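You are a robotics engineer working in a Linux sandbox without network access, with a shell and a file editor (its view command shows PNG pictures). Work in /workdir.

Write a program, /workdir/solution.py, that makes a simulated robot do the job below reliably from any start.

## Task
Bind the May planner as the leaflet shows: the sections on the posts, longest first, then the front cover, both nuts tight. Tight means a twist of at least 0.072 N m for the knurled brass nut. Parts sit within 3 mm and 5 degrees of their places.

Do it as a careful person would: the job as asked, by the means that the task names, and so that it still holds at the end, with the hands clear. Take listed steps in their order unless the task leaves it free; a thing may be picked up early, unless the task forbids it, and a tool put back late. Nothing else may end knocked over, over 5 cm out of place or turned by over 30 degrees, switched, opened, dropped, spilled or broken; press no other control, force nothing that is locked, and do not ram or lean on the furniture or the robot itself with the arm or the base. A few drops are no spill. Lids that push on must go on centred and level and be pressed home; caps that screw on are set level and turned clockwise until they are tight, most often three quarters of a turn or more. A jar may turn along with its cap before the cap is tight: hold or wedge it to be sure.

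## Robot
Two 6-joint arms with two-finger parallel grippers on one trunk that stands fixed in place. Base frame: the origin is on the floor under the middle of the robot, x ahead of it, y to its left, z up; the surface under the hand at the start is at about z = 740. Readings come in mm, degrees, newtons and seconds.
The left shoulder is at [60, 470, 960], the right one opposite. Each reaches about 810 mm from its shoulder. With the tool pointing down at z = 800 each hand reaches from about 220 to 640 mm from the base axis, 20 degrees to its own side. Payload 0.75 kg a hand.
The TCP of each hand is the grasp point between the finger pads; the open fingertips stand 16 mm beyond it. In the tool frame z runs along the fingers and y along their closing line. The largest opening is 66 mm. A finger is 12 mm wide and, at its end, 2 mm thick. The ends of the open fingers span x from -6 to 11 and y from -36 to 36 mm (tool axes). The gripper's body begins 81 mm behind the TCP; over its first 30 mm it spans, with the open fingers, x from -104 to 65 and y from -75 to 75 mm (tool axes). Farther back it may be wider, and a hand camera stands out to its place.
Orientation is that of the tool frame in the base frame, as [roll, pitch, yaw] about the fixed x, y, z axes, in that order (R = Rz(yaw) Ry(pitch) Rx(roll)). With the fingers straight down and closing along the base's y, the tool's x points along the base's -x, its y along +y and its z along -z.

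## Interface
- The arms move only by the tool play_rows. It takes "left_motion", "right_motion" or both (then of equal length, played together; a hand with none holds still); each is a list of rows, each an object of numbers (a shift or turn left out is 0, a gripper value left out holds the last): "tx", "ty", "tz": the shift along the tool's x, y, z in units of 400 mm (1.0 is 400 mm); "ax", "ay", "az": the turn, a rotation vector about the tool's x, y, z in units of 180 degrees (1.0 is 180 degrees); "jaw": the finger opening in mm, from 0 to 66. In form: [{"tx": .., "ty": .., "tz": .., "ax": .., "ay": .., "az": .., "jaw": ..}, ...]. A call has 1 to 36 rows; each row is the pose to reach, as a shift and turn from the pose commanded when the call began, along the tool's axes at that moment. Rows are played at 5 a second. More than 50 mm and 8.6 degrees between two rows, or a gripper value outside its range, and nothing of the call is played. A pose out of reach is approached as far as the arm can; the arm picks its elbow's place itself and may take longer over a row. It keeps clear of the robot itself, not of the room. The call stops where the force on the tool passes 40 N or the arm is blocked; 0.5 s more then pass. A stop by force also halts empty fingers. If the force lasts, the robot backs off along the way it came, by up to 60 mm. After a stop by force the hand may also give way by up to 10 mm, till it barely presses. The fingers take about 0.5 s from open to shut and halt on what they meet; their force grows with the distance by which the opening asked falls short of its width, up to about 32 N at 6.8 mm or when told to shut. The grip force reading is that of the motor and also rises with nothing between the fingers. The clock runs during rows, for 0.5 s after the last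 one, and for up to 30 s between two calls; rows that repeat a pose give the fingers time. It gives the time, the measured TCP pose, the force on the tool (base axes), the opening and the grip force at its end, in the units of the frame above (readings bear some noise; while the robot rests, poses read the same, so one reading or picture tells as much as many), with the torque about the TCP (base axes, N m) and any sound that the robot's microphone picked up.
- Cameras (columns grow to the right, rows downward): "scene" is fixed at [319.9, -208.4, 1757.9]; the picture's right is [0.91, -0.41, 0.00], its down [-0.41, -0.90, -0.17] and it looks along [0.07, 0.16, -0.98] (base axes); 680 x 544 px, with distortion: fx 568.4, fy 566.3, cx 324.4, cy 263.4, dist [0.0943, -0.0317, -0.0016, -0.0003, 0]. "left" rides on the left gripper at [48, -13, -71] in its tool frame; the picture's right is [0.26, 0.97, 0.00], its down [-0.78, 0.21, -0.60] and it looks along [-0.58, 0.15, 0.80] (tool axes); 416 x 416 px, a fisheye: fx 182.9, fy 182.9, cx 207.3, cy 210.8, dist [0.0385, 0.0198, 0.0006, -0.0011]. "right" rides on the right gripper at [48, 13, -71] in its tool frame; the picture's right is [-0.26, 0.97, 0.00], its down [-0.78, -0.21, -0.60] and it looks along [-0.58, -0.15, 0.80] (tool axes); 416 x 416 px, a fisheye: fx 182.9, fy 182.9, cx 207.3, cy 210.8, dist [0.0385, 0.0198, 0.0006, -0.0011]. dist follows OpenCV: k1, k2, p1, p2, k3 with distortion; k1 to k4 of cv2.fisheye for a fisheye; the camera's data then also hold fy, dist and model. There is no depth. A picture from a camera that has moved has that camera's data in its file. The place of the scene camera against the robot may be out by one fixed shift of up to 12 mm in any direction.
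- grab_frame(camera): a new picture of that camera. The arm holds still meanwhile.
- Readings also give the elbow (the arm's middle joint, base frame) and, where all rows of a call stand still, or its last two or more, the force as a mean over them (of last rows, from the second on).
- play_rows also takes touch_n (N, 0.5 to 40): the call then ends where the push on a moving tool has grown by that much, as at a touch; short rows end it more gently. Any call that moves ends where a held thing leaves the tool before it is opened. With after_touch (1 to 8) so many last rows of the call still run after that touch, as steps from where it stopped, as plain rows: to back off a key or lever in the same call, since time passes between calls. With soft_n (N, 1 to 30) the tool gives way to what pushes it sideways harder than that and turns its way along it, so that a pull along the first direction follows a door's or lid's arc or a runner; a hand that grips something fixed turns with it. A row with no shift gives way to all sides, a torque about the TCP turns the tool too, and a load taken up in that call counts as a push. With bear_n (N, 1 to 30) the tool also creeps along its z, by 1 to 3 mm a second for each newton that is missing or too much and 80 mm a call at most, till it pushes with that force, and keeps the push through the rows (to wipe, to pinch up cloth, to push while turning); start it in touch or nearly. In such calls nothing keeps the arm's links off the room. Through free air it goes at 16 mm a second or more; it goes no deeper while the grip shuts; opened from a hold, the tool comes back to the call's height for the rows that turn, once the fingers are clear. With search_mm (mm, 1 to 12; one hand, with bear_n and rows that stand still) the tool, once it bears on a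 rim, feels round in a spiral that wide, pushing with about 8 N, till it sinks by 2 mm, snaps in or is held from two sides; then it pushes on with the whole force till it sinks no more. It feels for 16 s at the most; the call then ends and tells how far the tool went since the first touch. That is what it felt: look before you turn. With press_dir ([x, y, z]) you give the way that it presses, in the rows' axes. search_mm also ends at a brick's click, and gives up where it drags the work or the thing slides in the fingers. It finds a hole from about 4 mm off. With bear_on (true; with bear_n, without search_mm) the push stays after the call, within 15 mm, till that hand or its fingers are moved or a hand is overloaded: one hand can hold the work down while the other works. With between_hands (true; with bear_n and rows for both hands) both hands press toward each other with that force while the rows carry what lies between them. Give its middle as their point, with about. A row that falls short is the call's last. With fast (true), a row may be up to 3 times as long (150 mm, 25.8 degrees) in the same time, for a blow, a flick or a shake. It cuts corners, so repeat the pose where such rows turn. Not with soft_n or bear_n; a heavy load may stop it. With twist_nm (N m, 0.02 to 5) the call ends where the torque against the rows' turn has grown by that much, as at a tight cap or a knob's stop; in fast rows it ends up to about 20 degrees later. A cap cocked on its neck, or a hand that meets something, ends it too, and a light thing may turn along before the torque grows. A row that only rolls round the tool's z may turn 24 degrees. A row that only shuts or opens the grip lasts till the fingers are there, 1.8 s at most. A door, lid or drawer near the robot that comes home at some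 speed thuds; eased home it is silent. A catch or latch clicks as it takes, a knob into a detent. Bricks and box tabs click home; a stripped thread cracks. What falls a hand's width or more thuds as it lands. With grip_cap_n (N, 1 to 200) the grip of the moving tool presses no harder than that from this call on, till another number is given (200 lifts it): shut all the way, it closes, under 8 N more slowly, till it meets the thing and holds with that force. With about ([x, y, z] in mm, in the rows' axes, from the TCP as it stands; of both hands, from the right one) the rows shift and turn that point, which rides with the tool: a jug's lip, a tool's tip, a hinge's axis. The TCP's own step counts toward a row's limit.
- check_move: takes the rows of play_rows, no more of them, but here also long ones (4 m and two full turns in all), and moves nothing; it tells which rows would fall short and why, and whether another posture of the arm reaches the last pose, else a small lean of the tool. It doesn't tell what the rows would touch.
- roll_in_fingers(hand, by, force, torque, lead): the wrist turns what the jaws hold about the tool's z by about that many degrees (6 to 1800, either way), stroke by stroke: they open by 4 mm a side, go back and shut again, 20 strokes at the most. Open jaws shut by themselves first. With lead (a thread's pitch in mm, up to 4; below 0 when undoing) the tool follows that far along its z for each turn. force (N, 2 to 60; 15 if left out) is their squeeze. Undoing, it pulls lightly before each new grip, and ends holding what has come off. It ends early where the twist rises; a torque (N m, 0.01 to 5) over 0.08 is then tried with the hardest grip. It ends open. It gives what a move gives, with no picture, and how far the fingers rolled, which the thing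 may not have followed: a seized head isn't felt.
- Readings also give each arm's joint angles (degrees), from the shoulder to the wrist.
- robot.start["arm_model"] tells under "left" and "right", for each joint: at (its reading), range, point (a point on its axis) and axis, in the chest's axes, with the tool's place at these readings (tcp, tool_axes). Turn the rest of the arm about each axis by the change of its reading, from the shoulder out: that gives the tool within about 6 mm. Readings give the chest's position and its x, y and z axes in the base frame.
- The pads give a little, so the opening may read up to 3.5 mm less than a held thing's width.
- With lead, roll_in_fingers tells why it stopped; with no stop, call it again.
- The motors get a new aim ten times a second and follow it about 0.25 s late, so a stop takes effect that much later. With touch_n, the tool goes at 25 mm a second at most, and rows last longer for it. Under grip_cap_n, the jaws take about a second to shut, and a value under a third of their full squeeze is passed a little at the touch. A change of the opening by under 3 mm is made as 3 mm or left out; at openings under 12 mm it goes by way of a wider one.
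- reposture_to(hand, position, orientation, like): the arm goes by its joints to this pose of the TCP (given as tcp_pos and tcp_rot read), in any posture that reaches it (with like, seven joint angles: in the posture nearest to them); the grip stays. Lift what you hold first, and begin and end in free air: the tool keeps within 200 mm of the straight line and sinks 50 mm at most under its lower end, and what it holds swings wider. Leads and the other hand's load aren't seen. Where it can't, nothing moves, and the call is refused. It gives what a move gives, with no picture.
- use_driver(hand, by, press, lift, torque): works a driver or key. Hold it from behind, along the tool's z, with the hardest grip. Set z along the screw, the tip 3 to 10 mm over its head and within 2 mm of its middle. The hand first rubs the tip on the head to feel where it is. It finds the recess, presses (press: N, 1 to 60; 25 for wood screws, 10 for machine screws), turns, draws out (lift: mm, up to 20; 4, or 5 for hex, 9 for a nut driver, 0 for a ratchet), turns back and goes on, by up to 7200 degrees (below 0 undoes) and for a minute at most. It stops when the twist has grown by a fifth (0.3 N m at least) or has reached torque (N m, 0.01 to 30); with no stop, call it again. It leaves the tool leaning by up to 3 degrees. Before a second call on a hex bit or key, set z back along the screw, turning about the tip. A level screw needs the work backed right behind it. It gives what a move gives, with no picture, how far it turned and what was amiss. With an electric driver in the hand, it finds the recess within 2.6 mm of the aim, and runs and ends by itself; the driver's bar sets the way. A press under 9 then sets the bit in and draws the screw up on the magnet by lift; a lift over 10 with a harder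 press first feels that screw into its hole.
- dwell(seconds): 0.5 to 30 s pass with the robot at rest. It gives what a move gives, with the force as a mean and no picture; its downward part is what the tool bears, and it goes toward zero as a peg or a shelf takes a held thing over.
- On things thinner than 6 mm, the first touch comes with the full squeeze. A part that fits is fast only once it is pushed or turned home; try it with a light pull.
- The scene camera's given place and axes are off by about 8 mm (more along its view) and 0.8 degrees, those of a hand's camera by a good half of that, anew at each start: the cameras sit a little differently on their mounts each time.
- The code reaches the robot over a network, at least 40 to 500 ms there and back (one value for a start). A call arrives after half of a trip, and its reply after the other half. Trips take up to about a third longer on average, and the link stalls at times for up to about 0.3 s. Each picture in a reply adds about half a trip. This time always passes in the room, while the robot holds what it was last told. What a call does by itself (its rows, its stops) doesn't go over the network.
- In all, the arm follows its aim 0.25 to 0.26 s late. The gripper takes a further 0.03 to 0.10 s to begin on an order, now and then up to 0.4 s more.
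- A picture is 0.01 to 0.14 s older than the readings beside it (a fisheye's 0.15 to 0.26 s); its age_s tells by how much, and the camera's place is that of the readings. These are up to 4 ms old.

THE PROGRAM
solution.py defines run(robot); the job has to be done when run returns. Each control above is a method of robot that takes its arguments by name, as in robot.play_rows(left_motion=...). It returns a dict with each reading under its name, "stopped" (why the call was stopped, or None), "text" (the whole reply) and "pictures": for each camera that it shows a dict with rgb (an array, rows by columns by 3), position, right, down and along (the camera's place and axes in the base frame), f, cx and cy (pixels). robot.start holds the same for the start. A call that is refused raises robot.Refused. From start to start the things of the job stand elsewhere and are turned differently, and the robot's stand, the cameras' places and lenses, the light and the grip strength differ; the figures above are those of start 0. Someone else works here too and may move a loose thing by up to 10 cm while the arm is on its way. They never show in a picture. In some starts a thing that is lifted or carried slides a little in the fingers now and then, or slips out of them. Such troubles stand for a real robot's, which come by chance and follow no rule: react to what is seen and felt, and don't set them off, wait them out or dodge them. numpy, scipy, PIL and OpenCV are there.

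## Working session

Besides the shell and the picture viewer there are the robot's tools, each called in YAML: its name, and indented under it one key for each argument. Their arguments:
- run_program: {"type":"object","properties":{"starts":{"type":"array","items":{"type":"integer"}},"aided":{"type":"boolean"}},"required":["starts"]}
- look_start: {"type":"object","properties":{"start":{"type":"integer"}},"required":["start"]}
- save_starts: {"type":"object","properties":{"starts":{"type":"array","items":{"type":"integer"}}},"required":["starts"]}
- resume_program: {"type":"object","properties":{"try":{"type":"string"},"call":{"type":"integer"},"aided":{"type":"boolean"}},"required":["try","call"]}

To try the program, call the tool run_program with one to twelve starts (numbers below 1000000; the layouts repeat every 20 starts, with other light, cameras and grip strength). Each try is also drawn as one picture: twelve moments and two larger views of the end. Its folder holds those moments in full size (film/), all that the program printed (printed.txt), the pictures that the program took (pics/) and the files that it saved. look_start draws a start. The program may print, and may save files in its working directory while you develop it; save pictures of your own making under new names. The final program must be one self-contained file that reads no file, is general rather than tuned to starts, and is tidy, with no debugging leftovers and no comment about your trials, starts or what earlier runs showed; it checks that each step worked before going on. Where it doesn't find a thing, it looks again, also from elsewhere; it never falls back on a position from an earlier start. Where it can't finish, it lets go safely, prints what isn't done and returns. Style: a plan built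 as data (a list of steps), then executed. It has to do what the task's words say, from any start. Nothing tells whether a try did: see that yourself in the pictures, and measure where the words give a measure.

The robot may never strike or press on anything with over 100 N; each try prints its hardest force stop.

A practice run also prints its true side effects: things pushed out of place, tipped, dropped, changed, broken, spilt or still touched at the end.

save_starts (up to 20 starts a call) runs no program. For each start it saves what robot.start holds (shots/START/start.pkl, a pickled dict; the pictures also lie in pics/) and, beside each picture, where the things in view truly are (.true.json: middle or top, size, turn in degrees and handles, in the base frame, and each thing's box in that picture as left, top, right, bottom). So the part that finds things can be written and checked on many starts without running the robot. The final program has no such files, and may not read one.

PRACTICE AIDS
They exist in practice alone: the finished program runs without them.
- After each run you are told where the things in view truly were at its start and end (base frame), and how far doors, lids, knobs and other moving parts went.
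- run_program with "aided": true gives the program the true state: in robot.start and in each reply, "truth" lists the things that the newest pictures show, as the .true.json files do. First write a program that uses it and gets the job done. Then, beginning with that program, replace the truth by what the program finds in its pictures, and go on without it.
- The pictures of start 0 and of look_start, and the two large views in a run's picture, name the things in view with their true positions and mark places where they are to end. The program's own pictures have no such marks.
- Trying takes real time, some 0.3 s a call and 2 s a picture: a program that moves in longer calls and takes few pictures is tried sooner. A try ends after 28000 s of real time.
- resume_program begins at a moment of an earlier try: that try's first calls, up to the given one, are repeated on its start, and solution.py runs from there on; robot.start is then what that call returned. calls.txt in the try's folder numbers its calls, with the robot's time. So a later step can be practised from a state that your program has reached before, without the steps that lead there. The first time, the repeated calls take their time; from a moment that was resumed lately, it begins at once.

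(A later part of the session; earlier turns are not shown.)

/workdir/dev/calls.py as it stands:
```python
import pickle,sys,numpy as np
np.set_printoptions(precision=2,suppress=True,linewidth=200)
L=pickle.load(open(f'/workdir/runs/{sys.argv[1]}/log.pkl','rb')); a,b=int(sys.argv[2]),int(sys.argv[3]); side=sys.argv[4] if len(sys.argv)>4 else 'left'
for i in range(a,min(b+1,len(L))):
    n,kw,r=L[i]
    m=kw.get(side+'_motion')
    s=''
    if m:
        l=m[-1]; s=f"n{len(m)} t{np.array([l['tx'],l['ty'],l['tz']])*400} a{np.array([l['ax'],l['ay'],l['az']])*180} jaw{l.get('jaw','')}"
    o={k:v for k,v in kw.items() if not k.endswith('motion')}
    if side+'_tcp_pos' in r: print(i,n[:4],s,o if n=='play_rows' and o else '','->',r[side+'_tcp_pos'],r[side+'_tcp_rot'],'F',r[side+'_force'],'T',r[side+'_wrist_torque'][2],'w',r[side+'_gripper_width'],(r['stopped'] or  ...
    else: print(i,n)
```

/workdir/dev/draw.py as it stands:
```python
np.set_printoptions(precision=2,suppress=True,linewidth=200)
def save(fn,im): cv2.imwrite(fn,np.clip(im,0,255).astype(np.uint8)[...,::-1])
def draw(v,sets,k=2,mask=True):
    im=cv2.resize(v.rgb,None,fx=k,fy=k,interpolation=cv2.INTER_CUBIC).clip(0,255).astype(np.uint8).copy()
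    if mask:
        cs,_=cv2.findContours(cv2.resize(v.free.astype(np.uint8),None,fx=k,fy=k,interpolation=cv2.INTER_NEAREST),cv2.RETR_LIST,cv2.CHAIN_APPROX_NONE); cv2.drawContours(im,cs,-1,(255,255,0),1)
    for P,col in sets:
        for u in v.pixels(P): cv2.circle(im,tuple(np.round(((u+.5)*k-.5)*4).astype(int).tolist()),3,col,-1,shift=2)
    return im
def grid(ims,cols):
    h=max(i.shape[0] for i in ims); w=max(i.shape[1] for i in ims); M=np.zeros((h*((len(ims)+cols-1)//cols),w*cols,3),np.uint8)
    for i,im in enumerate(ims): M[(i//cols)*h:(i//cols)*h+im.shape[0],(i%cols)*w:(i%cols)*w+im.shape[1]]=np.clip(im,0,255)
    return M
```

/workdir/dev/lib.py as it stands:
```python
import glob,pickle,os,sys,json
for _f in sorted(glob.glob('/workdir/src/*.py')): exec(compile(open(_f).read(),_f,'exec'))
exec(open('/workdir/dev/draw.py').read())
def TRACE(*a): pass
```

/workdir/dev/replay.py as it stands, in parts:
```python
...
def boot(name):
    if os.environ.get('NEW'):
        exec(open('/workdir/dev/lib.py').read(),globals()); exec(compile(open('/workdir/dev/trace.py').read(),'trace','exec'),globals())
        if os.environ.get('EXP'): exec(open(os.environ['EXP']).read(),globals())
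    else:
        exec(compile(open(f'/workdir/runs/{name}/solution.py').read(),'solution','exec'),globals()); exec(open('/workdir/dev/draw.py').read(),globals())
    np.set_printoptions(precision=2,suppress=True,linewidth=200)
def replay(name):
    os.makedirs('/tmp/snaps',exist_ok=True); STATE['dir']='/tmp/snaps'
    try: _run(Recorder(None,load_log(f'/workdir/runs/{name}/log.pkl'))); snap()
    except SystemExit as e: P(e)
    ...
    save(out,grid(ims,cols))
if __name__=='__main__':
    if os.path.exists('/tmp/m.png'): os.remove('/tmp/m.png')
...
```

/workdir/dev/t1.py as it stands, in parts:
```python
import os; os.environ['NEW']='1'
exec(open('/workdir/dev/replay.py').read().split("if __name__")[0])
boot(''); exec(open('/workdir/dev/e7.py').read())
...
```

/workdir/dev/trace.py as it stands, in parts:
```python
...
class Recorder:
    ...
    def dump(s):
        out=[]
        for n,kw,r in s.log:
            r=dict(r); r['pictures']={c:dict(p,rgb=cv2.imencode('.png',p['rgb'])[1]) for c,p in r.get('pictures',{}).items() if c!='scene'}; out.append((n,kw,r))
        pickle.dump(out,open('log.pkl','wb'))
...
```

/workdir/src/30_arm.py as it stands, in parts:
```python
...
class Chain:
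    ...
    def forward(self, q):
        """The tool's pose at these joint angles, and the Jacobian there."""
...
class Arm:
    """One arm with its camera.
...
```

View /tmp/m.png

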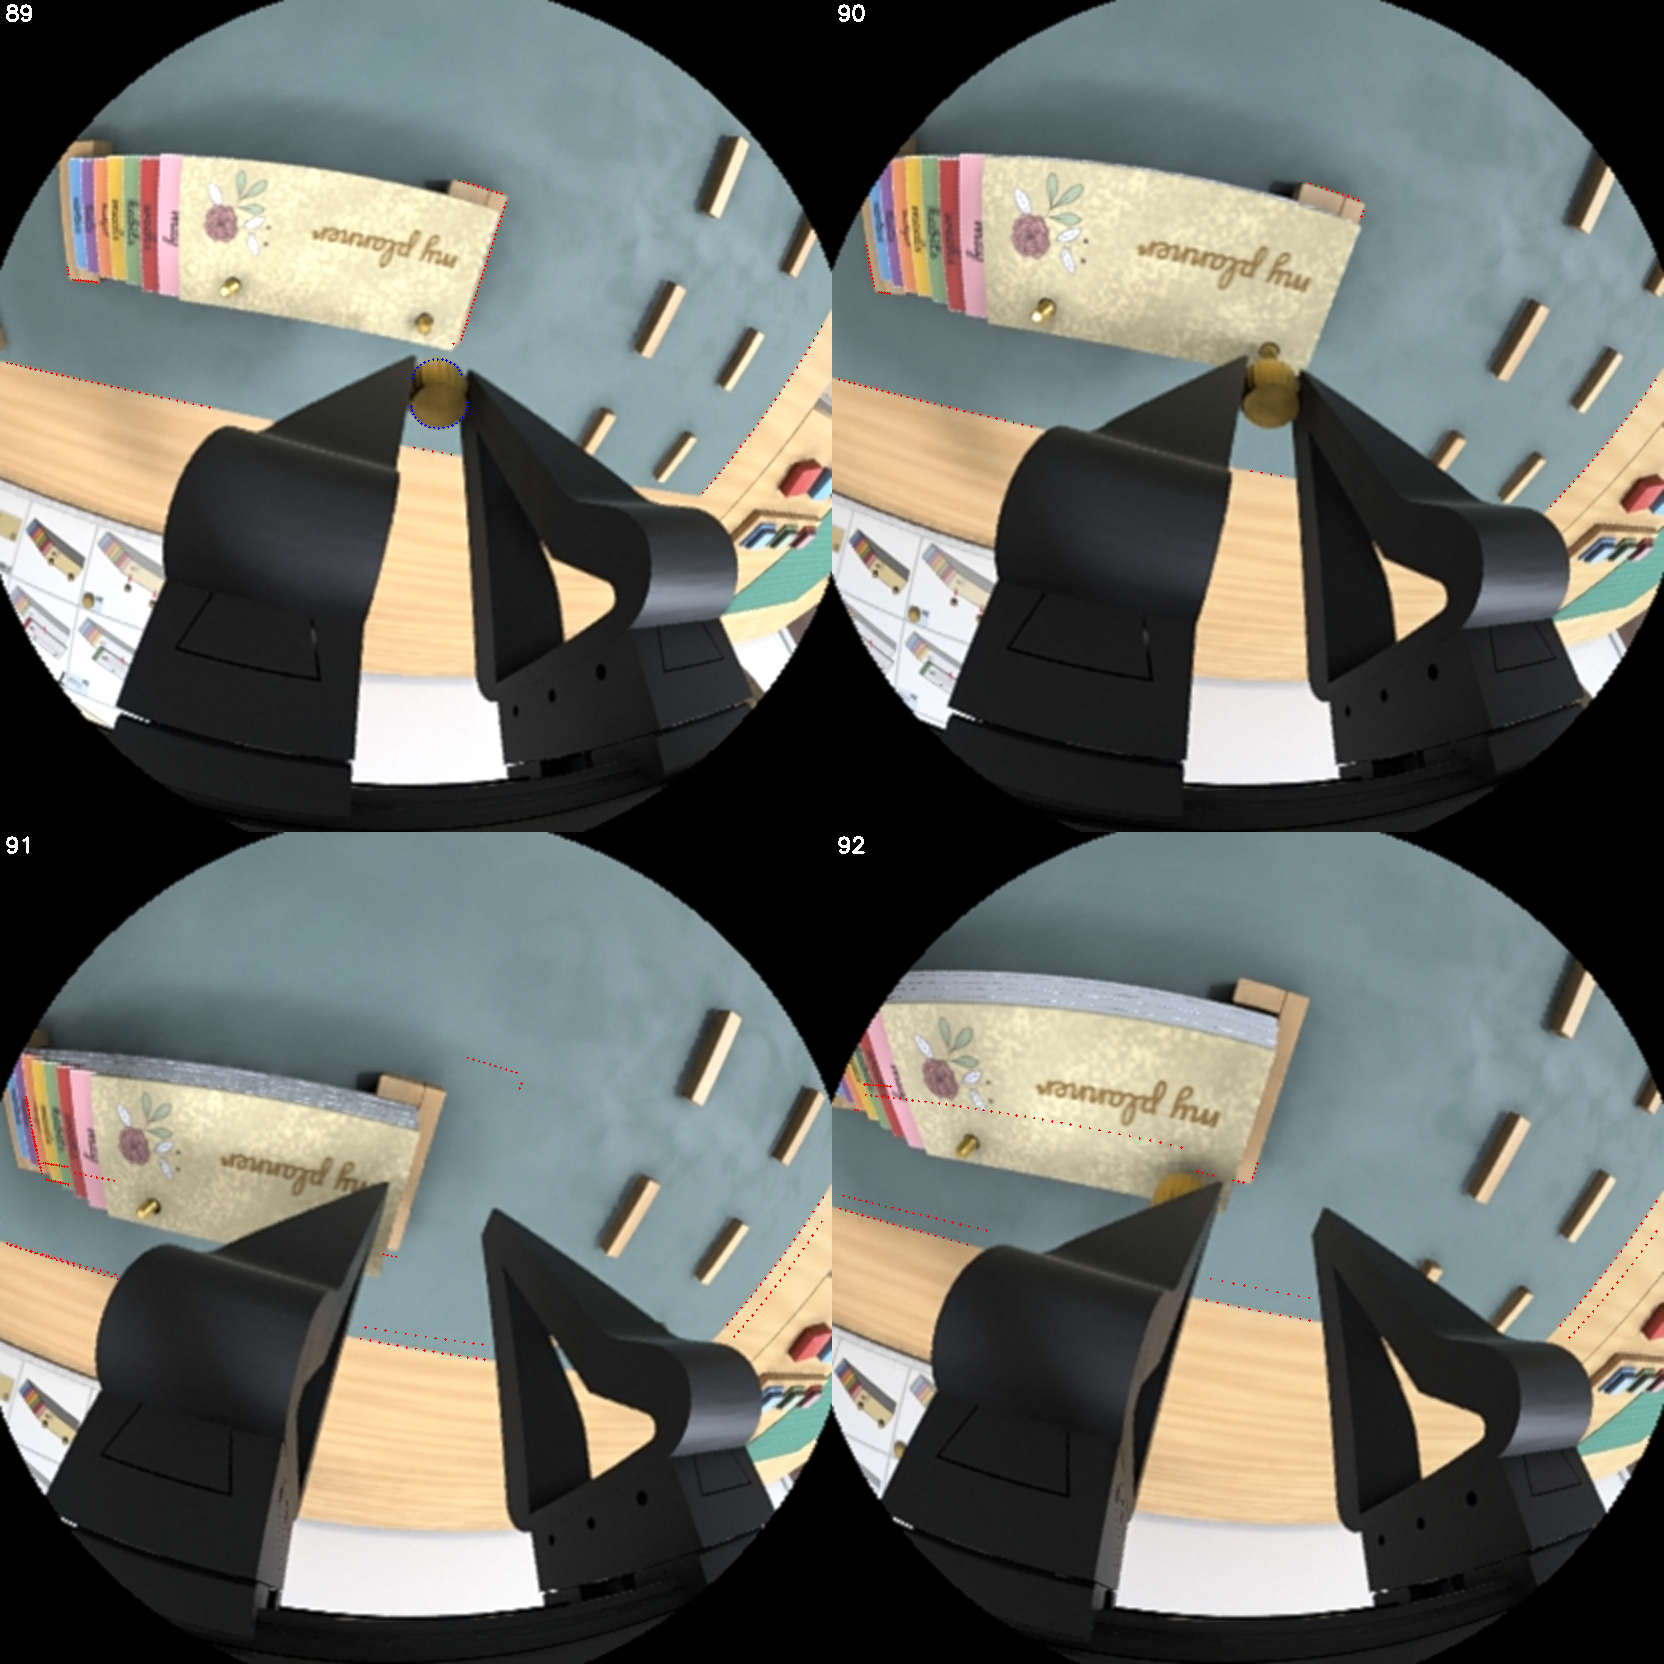

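```bash
cd /workdir && python dev/calls.py 020_start9 612 700 | cut -c1-200 | sed 's/jaw //; s/play //'; python dev/calls.py 020_start8 686 697 | cut -c1-200
```

```text
612 n5 t[-3.57  2.53  3.73] a[-0.69 -1.1  -0.2 ]  -> [467.3, 83.4, 824.4] [179.7, 1.8, 179.6] F [-0.1, 0.0, 0.1] T -0.01 w 15.2 
613 n4 t[-0.03  2.59  3.6 ] a[-0.73 -0.1  -0.41]  -> [468.6, 84.7, 820.5] [179.2, 2.2, 179.7] F [0.9, -0.1, 1.2] T -0.01 w 15.2 
614 n3 t[1.04 1.15 1.37] a[-0.33  0.26 -0.34]  -> [467.6, 87.2, 818.3] [178.5, 1.9, -179.9] F [0.0, -0.9, 2.3] T -0.05 w 15.2 
615 n3 t[-0.1  -1.39 -0.  ] a[ 0.4  -0.03  0.01]  -> [467.6, 87.1, 818.2] [178.5, 1.9, -179.9] F [-1.8, 1.5, 3.2] T -0.04 w 15.2 
616 n2 t[-0.1 -1.3 -0. ] a[ 0.37 -0.03  0.01]  -> [468.0, 85.5, 818.1] [179.0, 2.1, -179.9] F [-1.8, 1.2, 1.0] T -0.05 w 15.2 
617 n2 t[ 0.34  0.3  -0.  ] a[-0.09  0.1   0.04]  -> [467.8, 85.3, 817.9] [179.0, 2.0, -179.9] F [-0.9, 0.5, 0.8] T -0.03 w 15.2 
618 n2 t[0.14 0.49 0.02] a[-0.14  0.04  0.05]  -> [468.1, 84.9, 817.0] [179.1, 2.1, -179.9] F [0.9, -1.8, 0.1] T -0.02 w 15.2 
619 n3 t[0.35 0.45 1.5 ] a[-0.13  0.06  0.03]  -> [467.7, 85.5, 816.1] [179.0, 2.1, -179.9] F [0.2, 0.5, 2.4] T -0.01 w 15.2 
620 n3 t[0.15 0.16 1.5 ] a[-0.04  0.01  0.02]  -> [467.7, 85.5, 816.0] [179.0, 2.1, -179.9] F [0.7, -0.4, 2.8] T -0.02 w 15.2 
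621 n3 t[0.15 0.16 1.5 ] a[-0.04  0.01  0.02]  -> [467.8, 85.4, 816.0] [179.0, 2.1, -179.9] F [2.0, -1.2, 8.8] T -0.02 w 15.2 
622 n10 t[0. 0. 0.] a[ -0.     0.   179.82] {'twist_nm': 0.07} -> [465.1, 85.0, 815.2] [-178.6, -1.8, 0.5] F [-3.4, 4.5, 5.0] T 0.04 w 15.2 
623 n6 t[0. 0. 0.] a[0. 0. 0.] jaw30.0  -> [465.5, 84.7, 815.2] [-178.7, -1.9, 0.5] F [0.2, -0.4, 0.6] T 0.0 w 30.2 
624 n15 t[0. 0. 0.] a[ 0.    0.   90.53]  -> [463.9, 85.7, 811.6] [-178.5, 1.6, -90.7] F [-1.4, 1.8, 0.4] T -0.09 w 30.2 
625 n5 t[ -1.54  -4.09 -14.51] a[0.66 0.77 0.42]  -> [463.2, 87.9, 812.2] [-179.0, 2.0, -90.6] F [1.2, -0.9, -0.7] T 0.0 w 30.2 
626 n6 t[0. 0. 0.] a[0. 0. 0.] jaw45.2  -> [463.8, 87.5, 812.9] [-178.8, 1.9, -90.6] F [2.9, -2.2, -0.6] T -0.01 w 45.1 
627 n3 t[  1.49  -3.09 -16.23] a[ 0.53  0.39 -0.05]  -> [465.7, 87.2, 825.7] [-178.7, 1.7, -90.5] F [0.5, 0.1, -1.2] T 0.05 w 45.1 
628 n4 t[ -0.4   -0.51 -11.5 ] a[ 0.   -0.01 -0.02]  -> [466.6, 87.3, 838.1] [-178.7, 1.8, -90.5] F [0.4, -0.4, -1.7] T 0.03 w 45.1 
629 n26 t[-369.6    73.12  -79.78] a[-0.45 21.07 -0.53] jaw66.0  -> [394.3, 452.6, 926.6] [-178.5, -21.6, -90.8] F [0.5, -0.4, -1.2] T 0.03 w 65.9 
630   -> [394.5, 452.7, 926.9] [-178.4, -21.6, -90.9] F [0.0, 0.4, -0.5] T -0.02 w 65.9 
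631   -> [394.6, 452.7, 927.1] [-178.4, -21.6, -90.9] F [1.6, 0.1, -0.4] T 0.01 w 65.9 
632 n26 t[302.77 -56.5  242.85] a[-19.37 -12.91  88.57] jaw30.0  -> [457.0, 89.1, 814.3] [180.0, -1.8, 179.9] F [-2.6, 1.5, 0.0] T 0.08 w 31.0 
633 grab_frame
634 n6 t[0. 0. 0.] a[0. 0. 0.] jaw30.0  -> [457.2, 88.8, 814.3] [180.0, -1.8, 179.8] F [-2.3, 1.5, 0.8] T 0.06 w 31.0 
635 n6 t[0. 0. 0.] a[ -0.     0.   -92.28]  -> [457.3, 84.1, 815.0] [178.5, -0.6, -89.0] F [0.3, -0.2, 0.4] T -0.08 w 31.4 
636 n8 t[ -0.91 -13.14  -3.92] a[0.63 0.85 0.76]  -> [468.5, 85.7, 817.8] [178.6, -0.7, -88.9] F [-2.4, 2.2, -0.1] T 0.04 w 31.0 
637 n4 t[-1.18  1.63  3.36] a[-0.44 -0.29 -0.01]  -> [469.2, 85.7, 817.1] [178.8, -0.9, -88.9] F [-0.5, -0.7, 0.6] T 0.05 w 31.0 
638 n4 t[-1.16  1.94  2.66] a[-0.54 -0.3  -0.01]  -> [466.9, 87.7, 812.9] [178.2, -0.5, -88.9] F [0.9, -1.3, 0.1] T 0.03 w 31.0 
639 n3 t[-0.15  1.45  0.02] a[-0.42 -0.04 -0.01]  -> [465.6, 88.1, 812.6] [177.7, -0.6, -88.9] F [1.1, 0.2, 1.1] T 0.02 w 31.0 
640 n6 t[0. 0. 0.] a[0. 0. 0.] jaw6.0 {'grip_cap_n': 21} -> [465.4, 88.3, 812.4] [177.6, -0.6, -88.9] F [-0.4, -0.4, 2.2] T 0.01 w 15.0 
641 n15 t[0. 0. 0.] a[ -0.     0.   -92.04] {'twist_nm': 0.07} -> [462.9, 85.8, 811.8] [179.7, 2.7, 3.2] F [0.2, -1.4, 4.0] T 0.04 w 14.2 
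642 n6 t[0. 0. 0.] a[0. 0. 0.] jaw30.0  -> [463.2, 85.5, 811.8] [179.6, 2.6, 3.2] F [1.1, -0.6, 0.0] T 0.0 w 30.2 
643 n15 t[0. 0. 0.] a[ 0.   -0.   90.45]  -> [463.9, 89.6, 811.6] [177.1, 0.0, -88.2] F [-3.1, 3.1, 0.4] T -0.05 w 30.2 
644 n3 t[ 1.75 -1.55 -0.01] a[0.44 0.5  0.01]  -> [465.6, 87.2, 811.4] [177.6, -0.7, -88.1] F [-0.3, 0.6, 0.3] T -0.01 w 30.2 
645 n5 t[ -1.41  -0.31 -11.34] a[0.37 0.6  0.85]  -> [464.9, 90.5, 810.9] [177.3, -0.6, -88.1] F [2.9, -3.0, -1.3] T 0.01 w 30.2 
646 n6 t[5.96 2.92 5.36] a[-0.46 -0.4   0.07]  -> [465.7, 85.7, 819.2] [177.5, -0.9, -88.4] F [-3.0, 3.8, 0.0] T -0.02 w 30.2 
647 n4 t[-1.23  0.13  3.5 ] a[-0.02 -0.3   0.  ]  -> [466.9, 84.5, 819.0] [177.9, -1.2, -88.5] F [-0.1, 1.3, 0.3] T 0.0 w 30.2 
648 n4 t[-1.81  0.73  3.5 ] a[-0.2  -0.48 -0.05]  -> [465.0, 86.7, 813.3] [177.5, -0.6, -88.5] F [-1.4, 1.6, 0.7] T 0.03 w 30.2 
649 n2 t[-1.11 -0.48  0.01] a[ 0.14 -0.32  0.01]  -> [465.4, 88.9, 811.3] [177.4, 0.1, -88.6] F [-2.6, 3.2, -1.2] T -0.02 w 30.2 
650 n5 t[ 2.06 -0.36 -2.27] a[-0.02  0.1   0.2 ]  -> [465.5, 87.4, 813.0] [177.4, 0.2, -88.5] F [-2.9, 2.7, 0.2] T -0.01 w 30.2 
651 n6 t[0. 0. 0.] a[0. 0. 0.] jaw6.0 {'grip_cap_n': 21} -> [465.1, 86.0, 812.6] [177.6, 0.0, -88.6] F [-3.1, 1.2, -0.2] T -0.04 w 14.2 
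652 n15 t[0. 0. 0.] a[ -0.     0.   -91.24] {'twist_nm': 0.07} -> [465.5, 85.5, 811.8] [-179.8, 2.4, 3.1] F [1.5, -1.8, 5.6] T 0.04 w 14.1 
653 n6 t[0. 0. 0.] a[0. 0. 0.] jaw30.0  -> [465.9, 85.2, 811.8] [-179.9, 2.3, 3.0] F [1.3, -1.4, -0.9] T -0.03 w 30.1 
654 n15 t[0. 0. 0.] a[ 0.   -0.   90.45]  -> [462.9, 84.2, 811.6] [177.5, 0.2, -88.6] F [-1.8, 2.8, 0.1] T 0.02 w 30.1 
655 n4 t[-3.17 -2.49 -0.03] a[ 0.71 -0.91  0.03]  -> [465.8, 86.5, 811.5] [178.3, 0.7, -88.6] F [1.1, -1.1, 0.5] T -0.02 w 30.1 
656 n2 t[-0.96  0.45  0.02] a[-0.13 -0.28  0.  ]  -> [463.6, 89.0, 811.3] [177.6, 1.4, -88.6] F [-2.9, 2.3, 0.0] T -0.02 w 30.1 
657 n6 t[ 3.82  1.77 -1.59] a[-0.38  0.    0.75]  -> [464.4, 88.1, 814.0] [177.7, 1.4, -88.4] F [-2.9, 2.4, -0.3] T 0.03 w 30.1 
658 n2 t[ 0.71 -0.98 -0.  ] a[ 0.28  0.2  -0.  ]  -> [466.1, 86.8, 815.8] [177.9, 1.2, -88.4] F [-3.9, 3.4, -0.5] T -0.01 w 30.1 
659 n6 t[0. 0. 0.] a[0. 0. 0.] jaw6.0 {'grip_cap_n': 21} -> [466.5, 86.1, 814.8] [178.0, 1.1, -88.4] F [-2.3, 1.9, -0.1] T 0.02 w 14.2 
660 n15 t[0. 0. 0.] a[ -0.     0.   -90.46] {'twist_nm': 0.07} -> [467.3, 85.9, 814.6] [-178.9, 1.9, 2.5] F [-2.1, 2.4, 2.0] T 0.09 w 14.2 
661 n6 t[0. 0. 0.] a[0. 0. 0.] jaw30.0  -> [467.5, 85.5, 813.5] [-179.0, 1.8, 2.4] F [1.2, -1.0, 0.5] T 0.03 w 30.2 
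662 n15 t[0. 0. 0.] a[ 0.   -0.   90.33]  -> [466.5, 86.1, 811.8] [177.9, 1.2, -88.8] F [1.8, 0.1, -0.5] T -0.03 w 30.2 
663 n3 t[-1.2   0.99  0.05] a[-0.28 -0.34  0.  ]  -> [465.3, 86.9, 810.8] [177.7, 1.4, -88.6] F [1.0, -1.0, -0.7] T -0.03 w 30.2 
664 n5 t[  1.02  -4.68 -12.5 ] a[0.87 0.96 0.28]  -> [465.0, 87.4, 812.0] [177.6, 1.5, -88.6] F [0.4, -0.7, -1.2] T 0.0 w 30.2 
665 n6 t[0. 0. 0.] a[0. 0. 0.] jaw6.0 {'grip_cap_n': 21} -> [465.7, 87.1, 812.8] [177.7, 1.4, -88.6] F [1.9, -1.8, 0.6] T -0.03 w 14.4 
666 n15 t[0. 0. 0.] a[ -0.     0.   -90.66] {'twist_nm': 0.07} -> [468.6, 85.8, 817.4] [-178.9, 1.9, 2.3] F [1.1, -0.8, -2.9] T 0.03 w 14.4 
667 n6 t[0. 0. 0.] a[0. 0. 0.] jaw30.0  -> [468.6, 85.7, 817.7] [-179.0, 1.9, 2.0] F [-0.6, 0.0, -0.5] T 0.0 w 30.4 
668 n15 t[0. 0. 0.] a[-0.    0.   89.82]  -> [468.8, 85.0, 819.9] [178.1, 0.9, -88.6] F [-0.5, -0.1, -0.8] T -0.04 w 30.4 
669 n4 t[-1.25  1.68  3.52] a[-0.45 -0.34 -0.  ]  -> [467.7, 86.0, 816.0] [178.0, 1.0, -88.2] F [1.9, -2.4, -0.8] T -0.02 w 30.4 
670 n3 t[-0.68  1.11  1.54] a[-0.31 -0.19  0.2 ]  -> [466.4, 86.4, 816.3] [177.6, 1.1, -88.2] F [1.7, -0.4, -0.6] T 0.03 w 30.4 
671 n3 t[-0.47  0.46  1.84] a[-0.12 -0.13  0.2 ]  -> [466.2, 87.5, 814.9] [177.6, 1.3, -88.2] F [2.0, -1.6, 0.2] T -0.04 w 30.4 
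672 n2 t[0.19 0.69 0.  ] a[-0.2   0.06  0.4 ]  -> [464.5, 87.8, 814.8] [177.2, 1.4, -88.5] F [-2.0, 2.1, 0.3] T 0.07 w 30.4 
673 n2 t[ 0.43 -1.03 -0.  ] a[0.29 0.12 0.  ]  -> [464.5, 87.9, 815.0] [177.2, 1.5, -88.5] F [-1.3, 3.2, -0.4] T 0.01 w 30.4 
674 n2 t[ 0.55 -1.03 -0.  ] a[0.29 0.16 0.  ]  -> [466.1, 87.0, 815.1] [177.6, 1.2, -88.6] F [-1.6, 1.9, -0.5] T 0.07 w 30.4 
675 n6 t[0. 0. 0.] a[0. 0. 0.] jaw6.0 {'grip_cap_n': 21} -> [467.4, 86.7, 816.4] [177.8, 1.0, -88.6] F [2.4, -1.0, 2.7] T -0.02 w 14.4 
676 n15 t[0. 0. 0.] a[ -0.     0.   -90.88] {'twist_nm': 0.07} -> [467.8, 88.3, 816.4] [-178.9, 2.1, 2.7] F [-0.9, 0.5, -0.4] T 0.05 w 14.2 
677 n6 t[0. 0. 0.] a[0. 0. 0.] jaw30.0  -> [467.8, 88.2, 816.5] [-178.9, 2.1, 2.7] F [-1.1, 0.6, 0.5] T 0.04 w 30.2 
678 n15 t[0. 0. 0.] a[ 0.   -0.   90.32]  -> [468.1, 87.3, 816.4] [178.0, 0.9, -88.6] F [2.8, -0.8, -0.3] T -0.06 w 30.2 
679 n3 t[-0.13  1.3   1.93] a[-0.36 -0.03 -0.01]  -> [466.9, 88.4, 816.7] [177.7, 1.2, -88.3] F [-2.5, 2.4, -0.8] T -0.04 w 30.2 
680 n3 t[0.45 0.72 2.21] a[-0.2   0.14  0.14]  -> [467.0, 87.3, 817.6] [177.6, 1.0, -88.3] F [-1.1, 2.3, 0.9] T -0.03 w 30.2 
681 n4 t[-0.11  0.75  3.13] a[-0.2  -0.01  0.15]  -> [467.8, 86.4, 815.7] [177.9, 0.6, -88.3] F [1.0, -1.1, 1.7] T -0.01 w 30.2 
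682 n3 t[-0.55  1.12  1.25] a[-0.32 -0.15  0.15]  -> [464.8, 87.6, 811.5] [177.3, 0.7, -88.5] F [2.0, -2.5, 0.3] T 0.03 w 30.2 
683 n6 t[0. 0. 0.] a[0. 0. 0.] jaw6.0 {'grip_cap_n': 21} -> [464.8, 87.9, 811.9] [177.2, 0.8, -88.4] F [1.9, -1.1, 4.6] T 0.0 w 14.2 
684 n15 t[0. 0. 0.] a[ -0.     0.   -90.95] {'twist_nm': 0.07} -> [464.3, 88.0, 812.0] [179.2, -3.0, 180.0] F [1.0, -1.5, -0.9] T -0.09 w 14.1 stopped in row 6 (left hand): the torque grew by
685 n6 t[0. 0. 0.] a[0. 0. 0.] jaw30.0  -> [463.9, 87.7, 812.3] [179.1, -3.0, -179.5] F [0.7, -0.8, 2.6] T -0.03 w 30.2 
686 n6 t[0. 0. 0.] a[ -0.     0.   -92.02]  -> [464.9, 89.1, 812.1] [177.0, 1.1, -87.6] F [1.1, 0.2, 0.9] T -0.07 w 30.1 
687 n6 t[0. 0. 0.] a[0. 0. 0.] jaw45.1  -> [464.4, 88.7, 812.0] [176.8, 0.9, -87.5] F [-0.6, 0.4, -0.6] T 0.0 w 45.1 
688 n3 t[ -1.07   0.39 -14.05] a[-0.23  0.02 -0.78]  -> [462.0, 90.9, 816.4] [176.1, 1.7, -87.1] F [3.6, -3.3, -1.7] T -0.05 w 45.1 
689 n4 t[ -0.31   0.52 -12.23] a[ 0.   -0.   -0.03]  -> [461.6, 91.2, 827.2] [175.8, 2.0, -86.9] F [-0.5, 0.0, -2.2] T -0.04 w 45.1 
690 n3 t[-1.4   1.45 -3.18] a[-0.56 -0.56 -0.03]  -> [459.4, 92.9, 829.3] [175.1, 2.5, -86.7] F [0.4, 0.5, -0.6] T -0.04 w 45.1 
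691 n4 t[-0.  0.  0.] a[-0. -0. -0.]  -> [459.6, 92.6, 830.1] [175.2, 2.5, -86.7] F [0.8, 0.2, -1.5] T -0.06 w 45.1 
692 n25 t[-370.91   49.82  -80.57] a[ 5.48 21.25  5.09] jaw66.0  -> [394.1, 454.1, 932.2] [-178.1, -21.0, -91.2] F [0.8, -0.2, -1.5] T 0.0 w 65.9 
693   -> [394.2, 454.2, 932.4] [-178.1, -21.0, -91.2] F [0.6, 0.3, -0.4] T 0.06 w 65.9 
694   -> [394.2, 454.2, 932.6] [-178.0, -21.0, -91.3] F [1.5, -0.3, -1.3] T 0.08 w 65.9 
695 n26 t[301.63 -55.27 254.75] a[-20.   -11.04  88.06] jaw30.0  -> [454.9, 85.5, 812.3] [-179.5, -3.0, -180.0] F [-3.4, 3.4, 8.4] T 0.07 w 31.5 
696 grab_frame
697 n6 t[0. 0. 0.] a[0. 0. 0.] jaw30.0  -> [455.3, 85.2, 812.2] [-179.4, -2.9, -180.0] F [-2.2, 2.3, 9.2] T 0.09 w 31.4 
698 n6 t[0. 0. 0.] a[ -0.     0.   -92.43]  -> [455.4, 78.7, 811.7] [177.7, -1.0, -88.9] F [-0.3, -0.4, 5.4] T -0.1 w 31.0 
699 n11 t[ -4.62 -15.94  -5.28] a[1.07 0.71 0.95]  -> [467.6, 87.0, 810.4] [177.9, -1.1, -89.2] F [-1.8, 2.0, 1.4] T 0.03 w 31.0 
700 n6 t[  2.33   4.33 -12.38] a[0.42 0.43 0.01]  -> [466.5, 88.0, 810.4] [177.6, -0.7, -89.3] F [2.7, -2.7, -0.2] T 0.0 w 31.0 
686 play n2 t[-0.88 -0.43 -0.  ] a[ 0.12 -0.25  0.01] jaw  -> [464.5, 88.4, 813.0] [-179.6, 0.0, -88.8] F [-1.0, -0.8, 0.3] T -0.05 w 30.0 
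687 play n6 t[0. 0. 0.] a[0. 0. 0.] jaw6.0 {'grip_cap_n': 21} -> [464.7, 88.5, 812.9] [-179.6, 0.0, -88.7] F [0.3, -0.9, 0.6] T -0.02 w 14.8 
688 play n15 t[0. 0. 0.] a[ -0.    -0.   -90.26] jaw {'twist_nm': 0.07} -> [462.4, 86.6, 812.6] [180.0, -0.2, 1.9] F [-0.7, 0.3, 2.0] T 0.03 w 14.1 
689 play n6 t[0. 0. 0.] a[0. 0. 0.] jaw30.0  -> [462.9, 87.6, 812.9] [180.0, -0.1, 1.9] F [-0.2, -1.0, 0.5] T -0.01 w 30.2 
690 play n15 t[0. 0. 0.] a[ 0.    0.   90.44] jaw  -> [463.7, 88.1, 812.8] [-179.8, 0.1, -88.9] F [-0.6, 0.2, -0.3] T -0.02 w 30.2 
691 play n6 t[0. 0. 0.] a[0. 0. 0.] jaw6.0 {'grip_cap_n': 21} -> [464.0, 88.5, 812.8] [-179.8, 0.1, -88.8] F [0.8, -1.1, 0.6] T -0.04 w 14.1 
692 play n15 t[0. 0. 0.] a[ -0.    -0.   -90.36] jaw {'twist_nm': 0.07} -> [461.0, 86.5, 812.5] [180.0, 0.1, 8.1] F [-2.3, 1.3, 0.1] T -0.05 w 14.1 stopped in row 15 (left hand): the torque grew by th
693 play n6 t[0. 0. 0.] a[0. 0. 0.] jaw30.0  -> [461.5, 86.8, 812.8] [-180.0, 0.0, 8.3] F [-1.5, 2.1, 0.2] T 0.04 w 30.2 
694 play n15 t[0. 0. 0.] a[-0.   -0.   96.95] jaw  -> [454.1, 74.9, 813.3] [-179.8, -1.0, -90.3] F [0.7, -3.4, -0.1] T -0.11 w 30.2 
695 play n12 t[-3.86 -1.67  0.86] a[0.06 0.68 1.44] jaw  -> [454.3, 75.3, 812.4] [-179.8, -1.6, -91.5] F [2.8, -7.5, 2.5] T -0.1 w 30.2 
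696 play n12 t[-14.28  -9.35  -2.5 ] a[ 0.07 -0.08  0.01] jaw  -> [466.0, 94.8, 812.2] [179.9, -1.3, -90.6] F [0.6, -4.2, 1.3] T 0.05 w 30.2 
697 play n7 t[9.01 5.19 6.6 ] a[-0.62 -0.53  0.11] jaw  -> [467.8, 97.3, 812.3] [179.8, -0.3, -90.0] F [-4.6, 3.6, 2.1] T -0.03 w 30.2 
```

```bash
cd /workdir && cat > /tmp/sag.py <<'E'
import sys,os
exec(open('/workdir/dev/replay.py').read().split("if __name__")[0])
name=sys.argv[1]
boot(name)
D=[]
_l=Arm.learn_sag
def ls(self):
    old=self.sag.copy(); goal=self.goal
    _l(self); D.append((self.side,STATE['calls'],self.q.copy(),self.sag.copy(),self.slack.copy(),(self.read-goal)[:3,3],self.read.copy(),self.chain.forward(self.q)[1],self.jaw))
Arm.learn_sag=ls
def TRACE(*a): pass
replay(name)
pickle.dump(D,open(f'/tmp/sag_{name}.pkl','wb'))
E
for s in 2 4 5 10; do python /tmp/sag.py 020_start$s >/dev/null & [ $s = 4 ] && wait; done; wait
python - <<'E'
import pickle,numpy as np
np.set_printoptions(precision=2,suppress=True,linewidth=200)
for s in (4,5):
    D=pickle.load(open(f'/tmp/sag_020_start{s}.pkl','rb'))
    print(s,len(D))
    for side,c,q,sag,slack,miss,read,J,jaw in [d for d in D if d[0]=='left'][8:75]:
        print(c,read[:3,3].round(0),'q',np.degrees(q).round(0),'sag',np.degrees(sag),'sl',np.degrees(slack)[:3],'miss',miss.round(1))
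    break
E
```

```text
4 142
32 [446.   7. 873.] q [ 46.  48.  53.  14.  66. 132.] sag [-0.2  -0.77 -1.55  0.07  0.51  0.01] sl [ 0.25  0.6  -0.3 ] miss [-2.3  1.8 -5.8]
34 [453.   7. 826.] q [ 45.  52.  54.  16.  61. 128.] sag [ 0.1  -1.21 -0.35 -0.17 -0.31  0.21] sl [-0.25  0.6   0.3 ] miss [ 3.1 -0.1  2. ]
37 [453.   9. 833.] q [ 45.  52.  53.  15.  63. 129.] sag [ 0.02 -1.51 -0.67  0.36 -0.22 -0.07] sl [-0.25 -0.6  -0.3 ] miss [-0.9  1.9 -5.4]
38 [403. 333. 931.] q [  8.   4. 115.  30.  60.  82.] sag [-0.06 -0.75 -0.2   0.33 -0.26 -0.2 ] sl [-0.25 -0.6   0.3 ] miss [ 2.8 -1.   7. ]
46 [359. 261. 837.] q [ 26.  12. 123.  27.  39.  94.] sag [-0.06 -0.89 -0.44  0.03  0.16  0.11] sl [0.25 0.6  0.3 ] miss [-0.4  0.1 -1.6]
48 [357. 260. 798.] q [ 26.  18. 124.  32.  33.  89.] sag [ 0.13 -0.76 -0.53  0.01  0.16  0.23] sl [0.25 0.6  0.3 ] miss [0.4 1.1 0.5]
50 [358. 259. 781.] q [ 26.  21. 125.  35.  31.  86.] sag [ 0.14 -0.78 -0.44 -0.46  0.02  0.49] sl [0.25 0.6  0.3 ] miss [ 0.2 -1.   0.5]
56 [356. 259. 840.] q [ 27.  12. 123.  25.  40.  97.] sag [-0.02 -0.99 -0.35 -0.11 -0.14  0.67] sl [ 0.25 -0.6  -0.3 ] miss [-0.9 -0.1 -1.2]
57 [448.   7. 842.] q [ 46.  50.  55.  14.  63. 131.] sag [ 0.09 -1.26 -0.84 -0.1  -0.08  0.45] sl [ 0.25  0.6  -0.3 ] miss [-0.9  2.6 -5.7]
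59 [450.   7. 825.] q [ 46.  52.  54.  15.  62. 129.] sag [ 0.03 -1.41 -0.5   0.04 -0.37 -0.3 ] sl [-0.25  0.6   0.3 ] miss [-0.1 -0.4  0.1]
80 [451.   7. 821.] q [ 46.  52.  54.  14.  62. 129.] sag [-0.1  -1.83 -0.37  0.39 -0.14 -0.15] sl [ 0.25 -0.6  -0.3 ] miss [-0.  -0.3 -3.9]
83 [451.   9. 839.] q [ 45.  51.  54.  14.  64. 129.] sag [ 0.08 -1.4  -1.16  0.11  0.25  0.31] sl [-0.25 -0.6  -0.3 ] miss [0.  1.7 0.4]
84 [404. 333. 931.] q [  8.   4. 114.  30.  60.  82.] sag [ 0.07 -0.76 -0.39  0.16 -0.05  0.13] sl [-0.25 -0.6   0.3 ] miss [ 3.6 -0.7  7.7]
168 [524. 244. 829.] q [19. 38. 79. 22. 60. 97.] sag [-0.02 -1.14 -1.19 -0.11  0.25  0.3 ] sl [0.25 0.6  0.3 ] miss [-4.5  0.1 -7.1]
170 [530. 242. 799.] q [19. 41. 80. 23. 54. 96.] sag [ 0.06 -1.18 -0.7  -0.28  0.24  0.25] sl [0.25 0.6  0.3 ] miss [ 2.9 -0.8  2.1]
172 [530. 243. 783.] q [19. 43. 81. 23. 52. 95.] sag [ 0.06 -1.26 -0.17 -0.05 -0.05  0.02] sl [0.25 0.6  0.3 ] miss [ 1.9 -0.3  1.5]
180 [524. 242. 838.] q [ 20.  37.  80.  20.  60. 100.] sag [-0.18 -1.51 -0.42  0.3  -0.25 -0.34] sl [ 0.25 -0.6  -0.3 ] miss [-3.3 -0.2 -3.8]
181 [448.   4. 848.] q [ 46.  50.  54.  14.  63. 131.] sag [-0.16 -1.29 -0.57  0.37 -0.21  0.1 ] sl [ 0.25  0.6  -0.3 ] miss [0.2 0.3 1.4]
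183 [452.   6. 825.] q [ 45.  52.  54.  15.  62. 130.] sag [ 0.07 -1.32 -0.6  -0.19  0.03  0.06] sl [-0.25  0.6   0.3 ] miss [ 1.3 -0.1  0.2]
209 [451.   8. 822.] q [ 45.  54.  51.  16.  66. 129.] sag [ 0.03 -1.77  0.07 -0.04 -0.59  0.08] sl [-0.25 -0.6  -0.3 ] miss [-0.2 -0.  -1.4]
212 [453.  10. 836.] q [ 45.  53.  49.  16.  68. 130.] sag [ 0.26 -2.06  0.08 -0.08 -0.6   0.26] sl [-0.25 -0.6  -0.3 ] miss [ 1.3  1.9 -3. ]
213 [400. 333. 928.] q [  9.   4. 116.  30.  59.  83.] sag [-0.06 -0.81 -0.53  0.14  0.43 -0.19] sl [-0.25 -0.6   0.3 ] miss [-0.  -0.5  4.4]
214 [278. 236. 837.] q [ 37.   4. 136.  31.  32. 100.] sag [ 0.05 -1.2  -0.03  0.1   0.34  0.25] sl [0.25 0.6  0.3 ] miss [ 2.4 -1.3 -0.1]
216 [272. 237. 798.] q [ 38.  11. 137.  37.  25.  96.] sag [ 0.34 -1.05 -0.27 -0.39 -0.21  0.8 ] sl [0.25 0.6  0.3 ] miss [-1.9  1.5  0.2]
218 [274. 234. 780.] q [ 39.  15. 137.  43.  21.  90.] sag [ 0.16 -1.28 -0.11 -0.63 -0.    0.65] sl [0.25 0.6  0.3 ] miss [ 0.4 -1.3 -0.7]
226 [271. 236. 844.] q [ 39.   2. 136.  26.  33. 107.] sag [-0.06 -0.74 -0.3  -0.04 -0.06  0.33] sl [ 0.25 -0.6  -0.3 ] miss [-0.9  0.4  1.9]
227 [446.   8. 838.] q [ 46.  50.  55.  14.  62. 130.] sag [ 0.05 -1.19 -0.86  0.14  0.22  0.37] sl [ 0.25  0.6  -0.3 ] miss [-0.5  3.1 -8.1]
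229 [451.   6. 826.] q [ 45.  52.  54.  15.  62. 128.] sag [ 0.11 -1.11 -0.78  0.09  0.33  0.19] sl [-0.25  0.6   0.3 ] miss [ 1.  -0.4  1.5]
254 [449.   8. 819.] q [ 45.  52.  55.  16.  61. 128.] sag [ 0.01 -1.69 -0.67 -0.01  0.17 -0.08] sl [-0.25 -0.6   0.3 ] miss [-2.   0.1 -5.4]
257 [449.   8. 838.] q [ 45.  51.  53.  16.  64. 128.] sag [ 0.04 -1.99 -0.23 -0.   -0.28  0.29] sl [-0.25 -0.6  -0.3 ] miss [-0.   0.2 -1. ]
258 [401. 335. 929.] q [  8.   4. 116.  30.  59.  82.] sag [ 0.15 -0.83 -0.61 -0.05  0.3   0.5 ] sl [-0.25 -0.6   0.3 ] miss [0.8 1.  5.4]
333 [439. 218. 831.] q [ 26.  27. 101.  24.  48.  99.] sag [-0.04 -1.27 -0.77  0.02 -0.16  0.38] sl [0.25 0.6  0.3 ] miss [-4.2  0.1 -4.4]
335 [446. 216. 799.] q [ 26.  31. 101.  26.  42.  98.] sag [ 0.01 -1.36 -0.13 -0.1  -0.14 -0.03] sl [0.25 0.6  0.3 ] miss [ 3.9 -1.7  2.2]
337 [442. 219. 781.] q [ 26.  32. 102.  26.  40.  96.] sag [ 0.02 -1.23 -0.29  0.04  0.04 -0.29] sl [0.25 0.6  0.3 ] miss [0.1 0.6 0.3]
344 [440. 218. 841.] q [ 26.  25. 101.  23.  48. 101.] sag [ 0.01 -1.4  -0.15  0.17 -0.44  0.19] sl [ 0.25 -0.6  -0.3 ] miss [-1.2  0.3 -0.9]
345 [445.   5. 845.] q [ 46.  49.  56.  15.  62. 130.] sag [-0.05 -1.   -1.22 -0.08  0.25  0.33] sl [ 0.25  0.6  -0.3 ] miss [-2.   0.5 -1.3]
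347 [452.   6. 824.] q [ 45.  52.  55.  15.  60. 129.] sag [ 0.03 -1.07 -0.98  0.03  0.49 -0.13] sl [-0.25  0.6   0.3 ] miss [ 2.2 -0.4  0.6]
375 [450.   7. 819.] q [ 45.  52.  56.  17.  60. 127.] sag [ 0.04 -1.71 -0.54 -0.08 -0.07  0.29] sl [-0.25 -0.6   0.3 ] miss [-1.3  0.5 -4.4]
378 [451.   8. 838.] q [ 45.  51.  54.  17.  63. 127.] sag [ 0.11 -1.89 -0.37  0.04 -0.25  0.34] sl [-0.25 -0.6  -0.3 ] miss [ 0.5  0.9 -1.2]
379 [402. 332. 930.] q [  9.   4. 115.  30.  59.  83.] sag [-0.32 -0.84 -0.31  0.21  0.27 -0.62] sl [-0.25 -0.6   0.3 ] miss [ 1.7 -2.   6.6]
380 [404. 319. 835.] q [ 12.  16. 119.  33.  45. -12.] sag [-0.07 -1.18 -0.18 -0.11  0.05 -0.01] sl [0.25 0.6  0.3 ] miss [ 0.2  0.7 -1.3]
381 [404. 318. 784.] q [ 12.  24. 120.  38.  38. -19.] sag [ 0.02 -1.18  0.01  0.16 -0.4  -0.37] sl [0.25 0.6  0.3 ] miss [-0.1  0.3  0.6]
382 [404. 319. 773.] q [ 12.  25. 120.  40.  36. -22.] sag [ 0.03 -1.05 -0.16  0.12 -0.16 -0.05] sl [0.25 0.6  0.3 ] miss [0.  0.5 0.2]
395 [407. 434. 841.] q [ -6.  13. 121.  28.  48. -22.] sag [ 0.1  -0.9  -0.24  0.12 -0.16  0.03] sl [-0.24 -0.6  -0.3 ] miss [-0.2  0.4  0.6]
396 [397. 449. 923.] q [-11.   5. 116.  27.  67.  66.] sag [-0.02 -0.89 -0.37 -0.06  0.    0.09] sl [-0.25 -0.6  -0.3 ] miss [-0.  -1.1 -0.3]
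399 [345. 119. 872.] q [51. 25. 91.  1. 63. 49.] sag [-0.02 -1.04 -0.66  0.26  0.09 -0.05] sl [ 0.25  0.6  -0.3 ] miss [-0.2  1.9 -2.6]
401 [354.  25. 808.] q [56. 46. 67.  1. 67. 54.] sag [-0.11 -1.15 -0.32  0.07 -0.02  0.29] sl [0.25 0.6  0.3 ] miss [-0.6 -1.8  0.6]
403 [355.  29. 783.] q [56. 48. 69.  0. 63. 55.] sag [-0.06 -1.19 -0.22 -0.12 -0.1   0.24] sl [0.25 0.6  0.3 ] miss [-0.  -0.3  0.2]
405 [355.  30. 776.] q [56. 48. 70. -0. 62. 55.] sag [-0.08 -1.31 -0.31 -0.09 -0.05  0.28] sl [0.  0.6 0.3] miss [-0.5  0.6 -1.6]
416 [356.  30. 832.] q [56. 43. 68. -0. 69. 55.] sag [-0.11 -1.68 -0.4  -0.11 -0.16  0.22] sl [ 0.18 -0.6  -0.3 ] miss [-1.2  1.2 -3.8]
417 [468. 166. 850.] q [37. 37. 75. -0. 67. 36.] sag [ 0.51 -1.78 -0.26 -0.17 -0.14  0.33] sl [-0.25 -0.6  -0.3 ] miss [ 3.7  3.8 -0.2]
419 [468. 161. 831.] q [37. 39. 75.  1. 65. 36.] sag [ 0.41 -1.16 -0.6  -0.09  0.28 -0.18] sl [-0.11  0.6  -0.3 ] miss [ 0.4 -1.   3.9]
438 [460. 160. 812.] q [ 38.  41.  76.   0.  64. 134.] sag [-0.07 -1.61 -0.21 -0.25  0.05 -0.19] sl [ 0.25 -0.6   0.3 ] miss [-2.6 -4.  -2.2]
521 [462. 165. 830.] q [38. 40. 75. -2. 67. 92.] sag [-0.08 -2.72  0.17 -0.18 -0.32 -0.35] sl [ 0.25 -0.6  -0.3 ] miss [-1.2  1.1 -8. ]
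523 [462. 165. 839.] q [38. 39. 74. -2. 68. 92.] sag [-0.08 -2.59  0.13 -0.18 -0.31 -0.35] sl [ 0.25 -0.6  -0.3 ] miss [0.1 0.  1. ]
524 [394. 453. 927.] q [-11.   3. 116.  27.  67.  65.] sag [-0.08 -0.65 -1.21  0.47  0.63 -0.66] sl [-0.25 -0.6   0.3 ] miss [-4.2  1.6  4. ]
525 [344. 116. 866.] q [51. 27. 89.  2. 65. 49.] sag [ 0.02 -2.14 -0.23 -0.16 -0.02 -0.31] sl [ 0.25  0.6  -0.3 ] miss [-0.3 -1.6 -7.2]
527 [347.  15. 871.] q [57. 43. 61.  1. 77. 56.] sag [ 0.31 -2.91  0.86 -0.32 -0.46 -0.11] sl [ 0.25  0.6  -0.3 ] miss [ 3.1 -0.9 -1.6]
529 [343. 227. 875.] q [ 40.  12. 111.   1.  56.  39.] sag [-0.04 -1.87 -0.14  0.13 -0.01 -0.97] sl [-0.25 -0.6   0.3 ] miss [-3.2  1.4  2.4]
531 [345. 173. 808.] q [ 46.  26. 105.   2.  49.  43.] sag [-0.07 -2.14  0.   -0.36  0.21 -0.28] sl [0.25 0.6  0.3 ] miss [-0.3 -1.8 -1.3]
533 [346. 178. 786.] q [ 45.  28. 106.   1.  45.  44.] sag [ 0.06 -2.11 -0.08 -0.07  0.38 -0.69] sl [-0.25  0.6   0.3 ] miss [ 1.3  1.1 -0.1]
535 [343. 178. 780.] q [ 46.  29. 106.   1.  45.  43.] sag [ 0.08 -2.16 -0.17 -0.16  0.07 -0.63] sl [0.25 0.6  0.3 ] miss [-1.4  1.2 -0.7]
546 [344. 176. 839.] q [ 46.  22. 105.   1.  53.  43.] sag [ 0.06 -2.07 -0.29 -0.2   0.24 -0.43] sl [ 0.25 -0.6  -0.3 ] miss [-0.2 -0.1  0.1]
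547 [466.  91. 851.] q [43. 48. 54.  1. 78. 41.] sag [ 0.33 -2.16 -0.54  0.1   0.32 -0.36] sl [-0.25  0.6  -0.3 ] miss [ 1.7  3.3 -2.2]
549 [464.  86. 827.] q [43. 51. 54.  1. 75. 41.] sag [ 0.21 -2.73  0.63 -0.09 -0.67 -0.36] sl [0.25 0.6  0.3 ] miss [-0.6 -1.9  0.3]
564 [463.  89. 811.] q [ 43.  50.  58.   1.  71. 134.] sag [ 0.22 -2.88  0.24 -0.25  0.29 -0.3 ] sl [-0.25 -0.6   0.3 ] miss [ 0.4 -0.9 -3.4]
565 [462.  91. 814.] q [ 43.  50.  59.   1.  71. 134.] sag [ 0.23 -2.66 -0.29 -0.25  0.73 -0.28] sl [-0.25 -0.6   0.3 ] miss [-0.4  0.4 -0.5]
```

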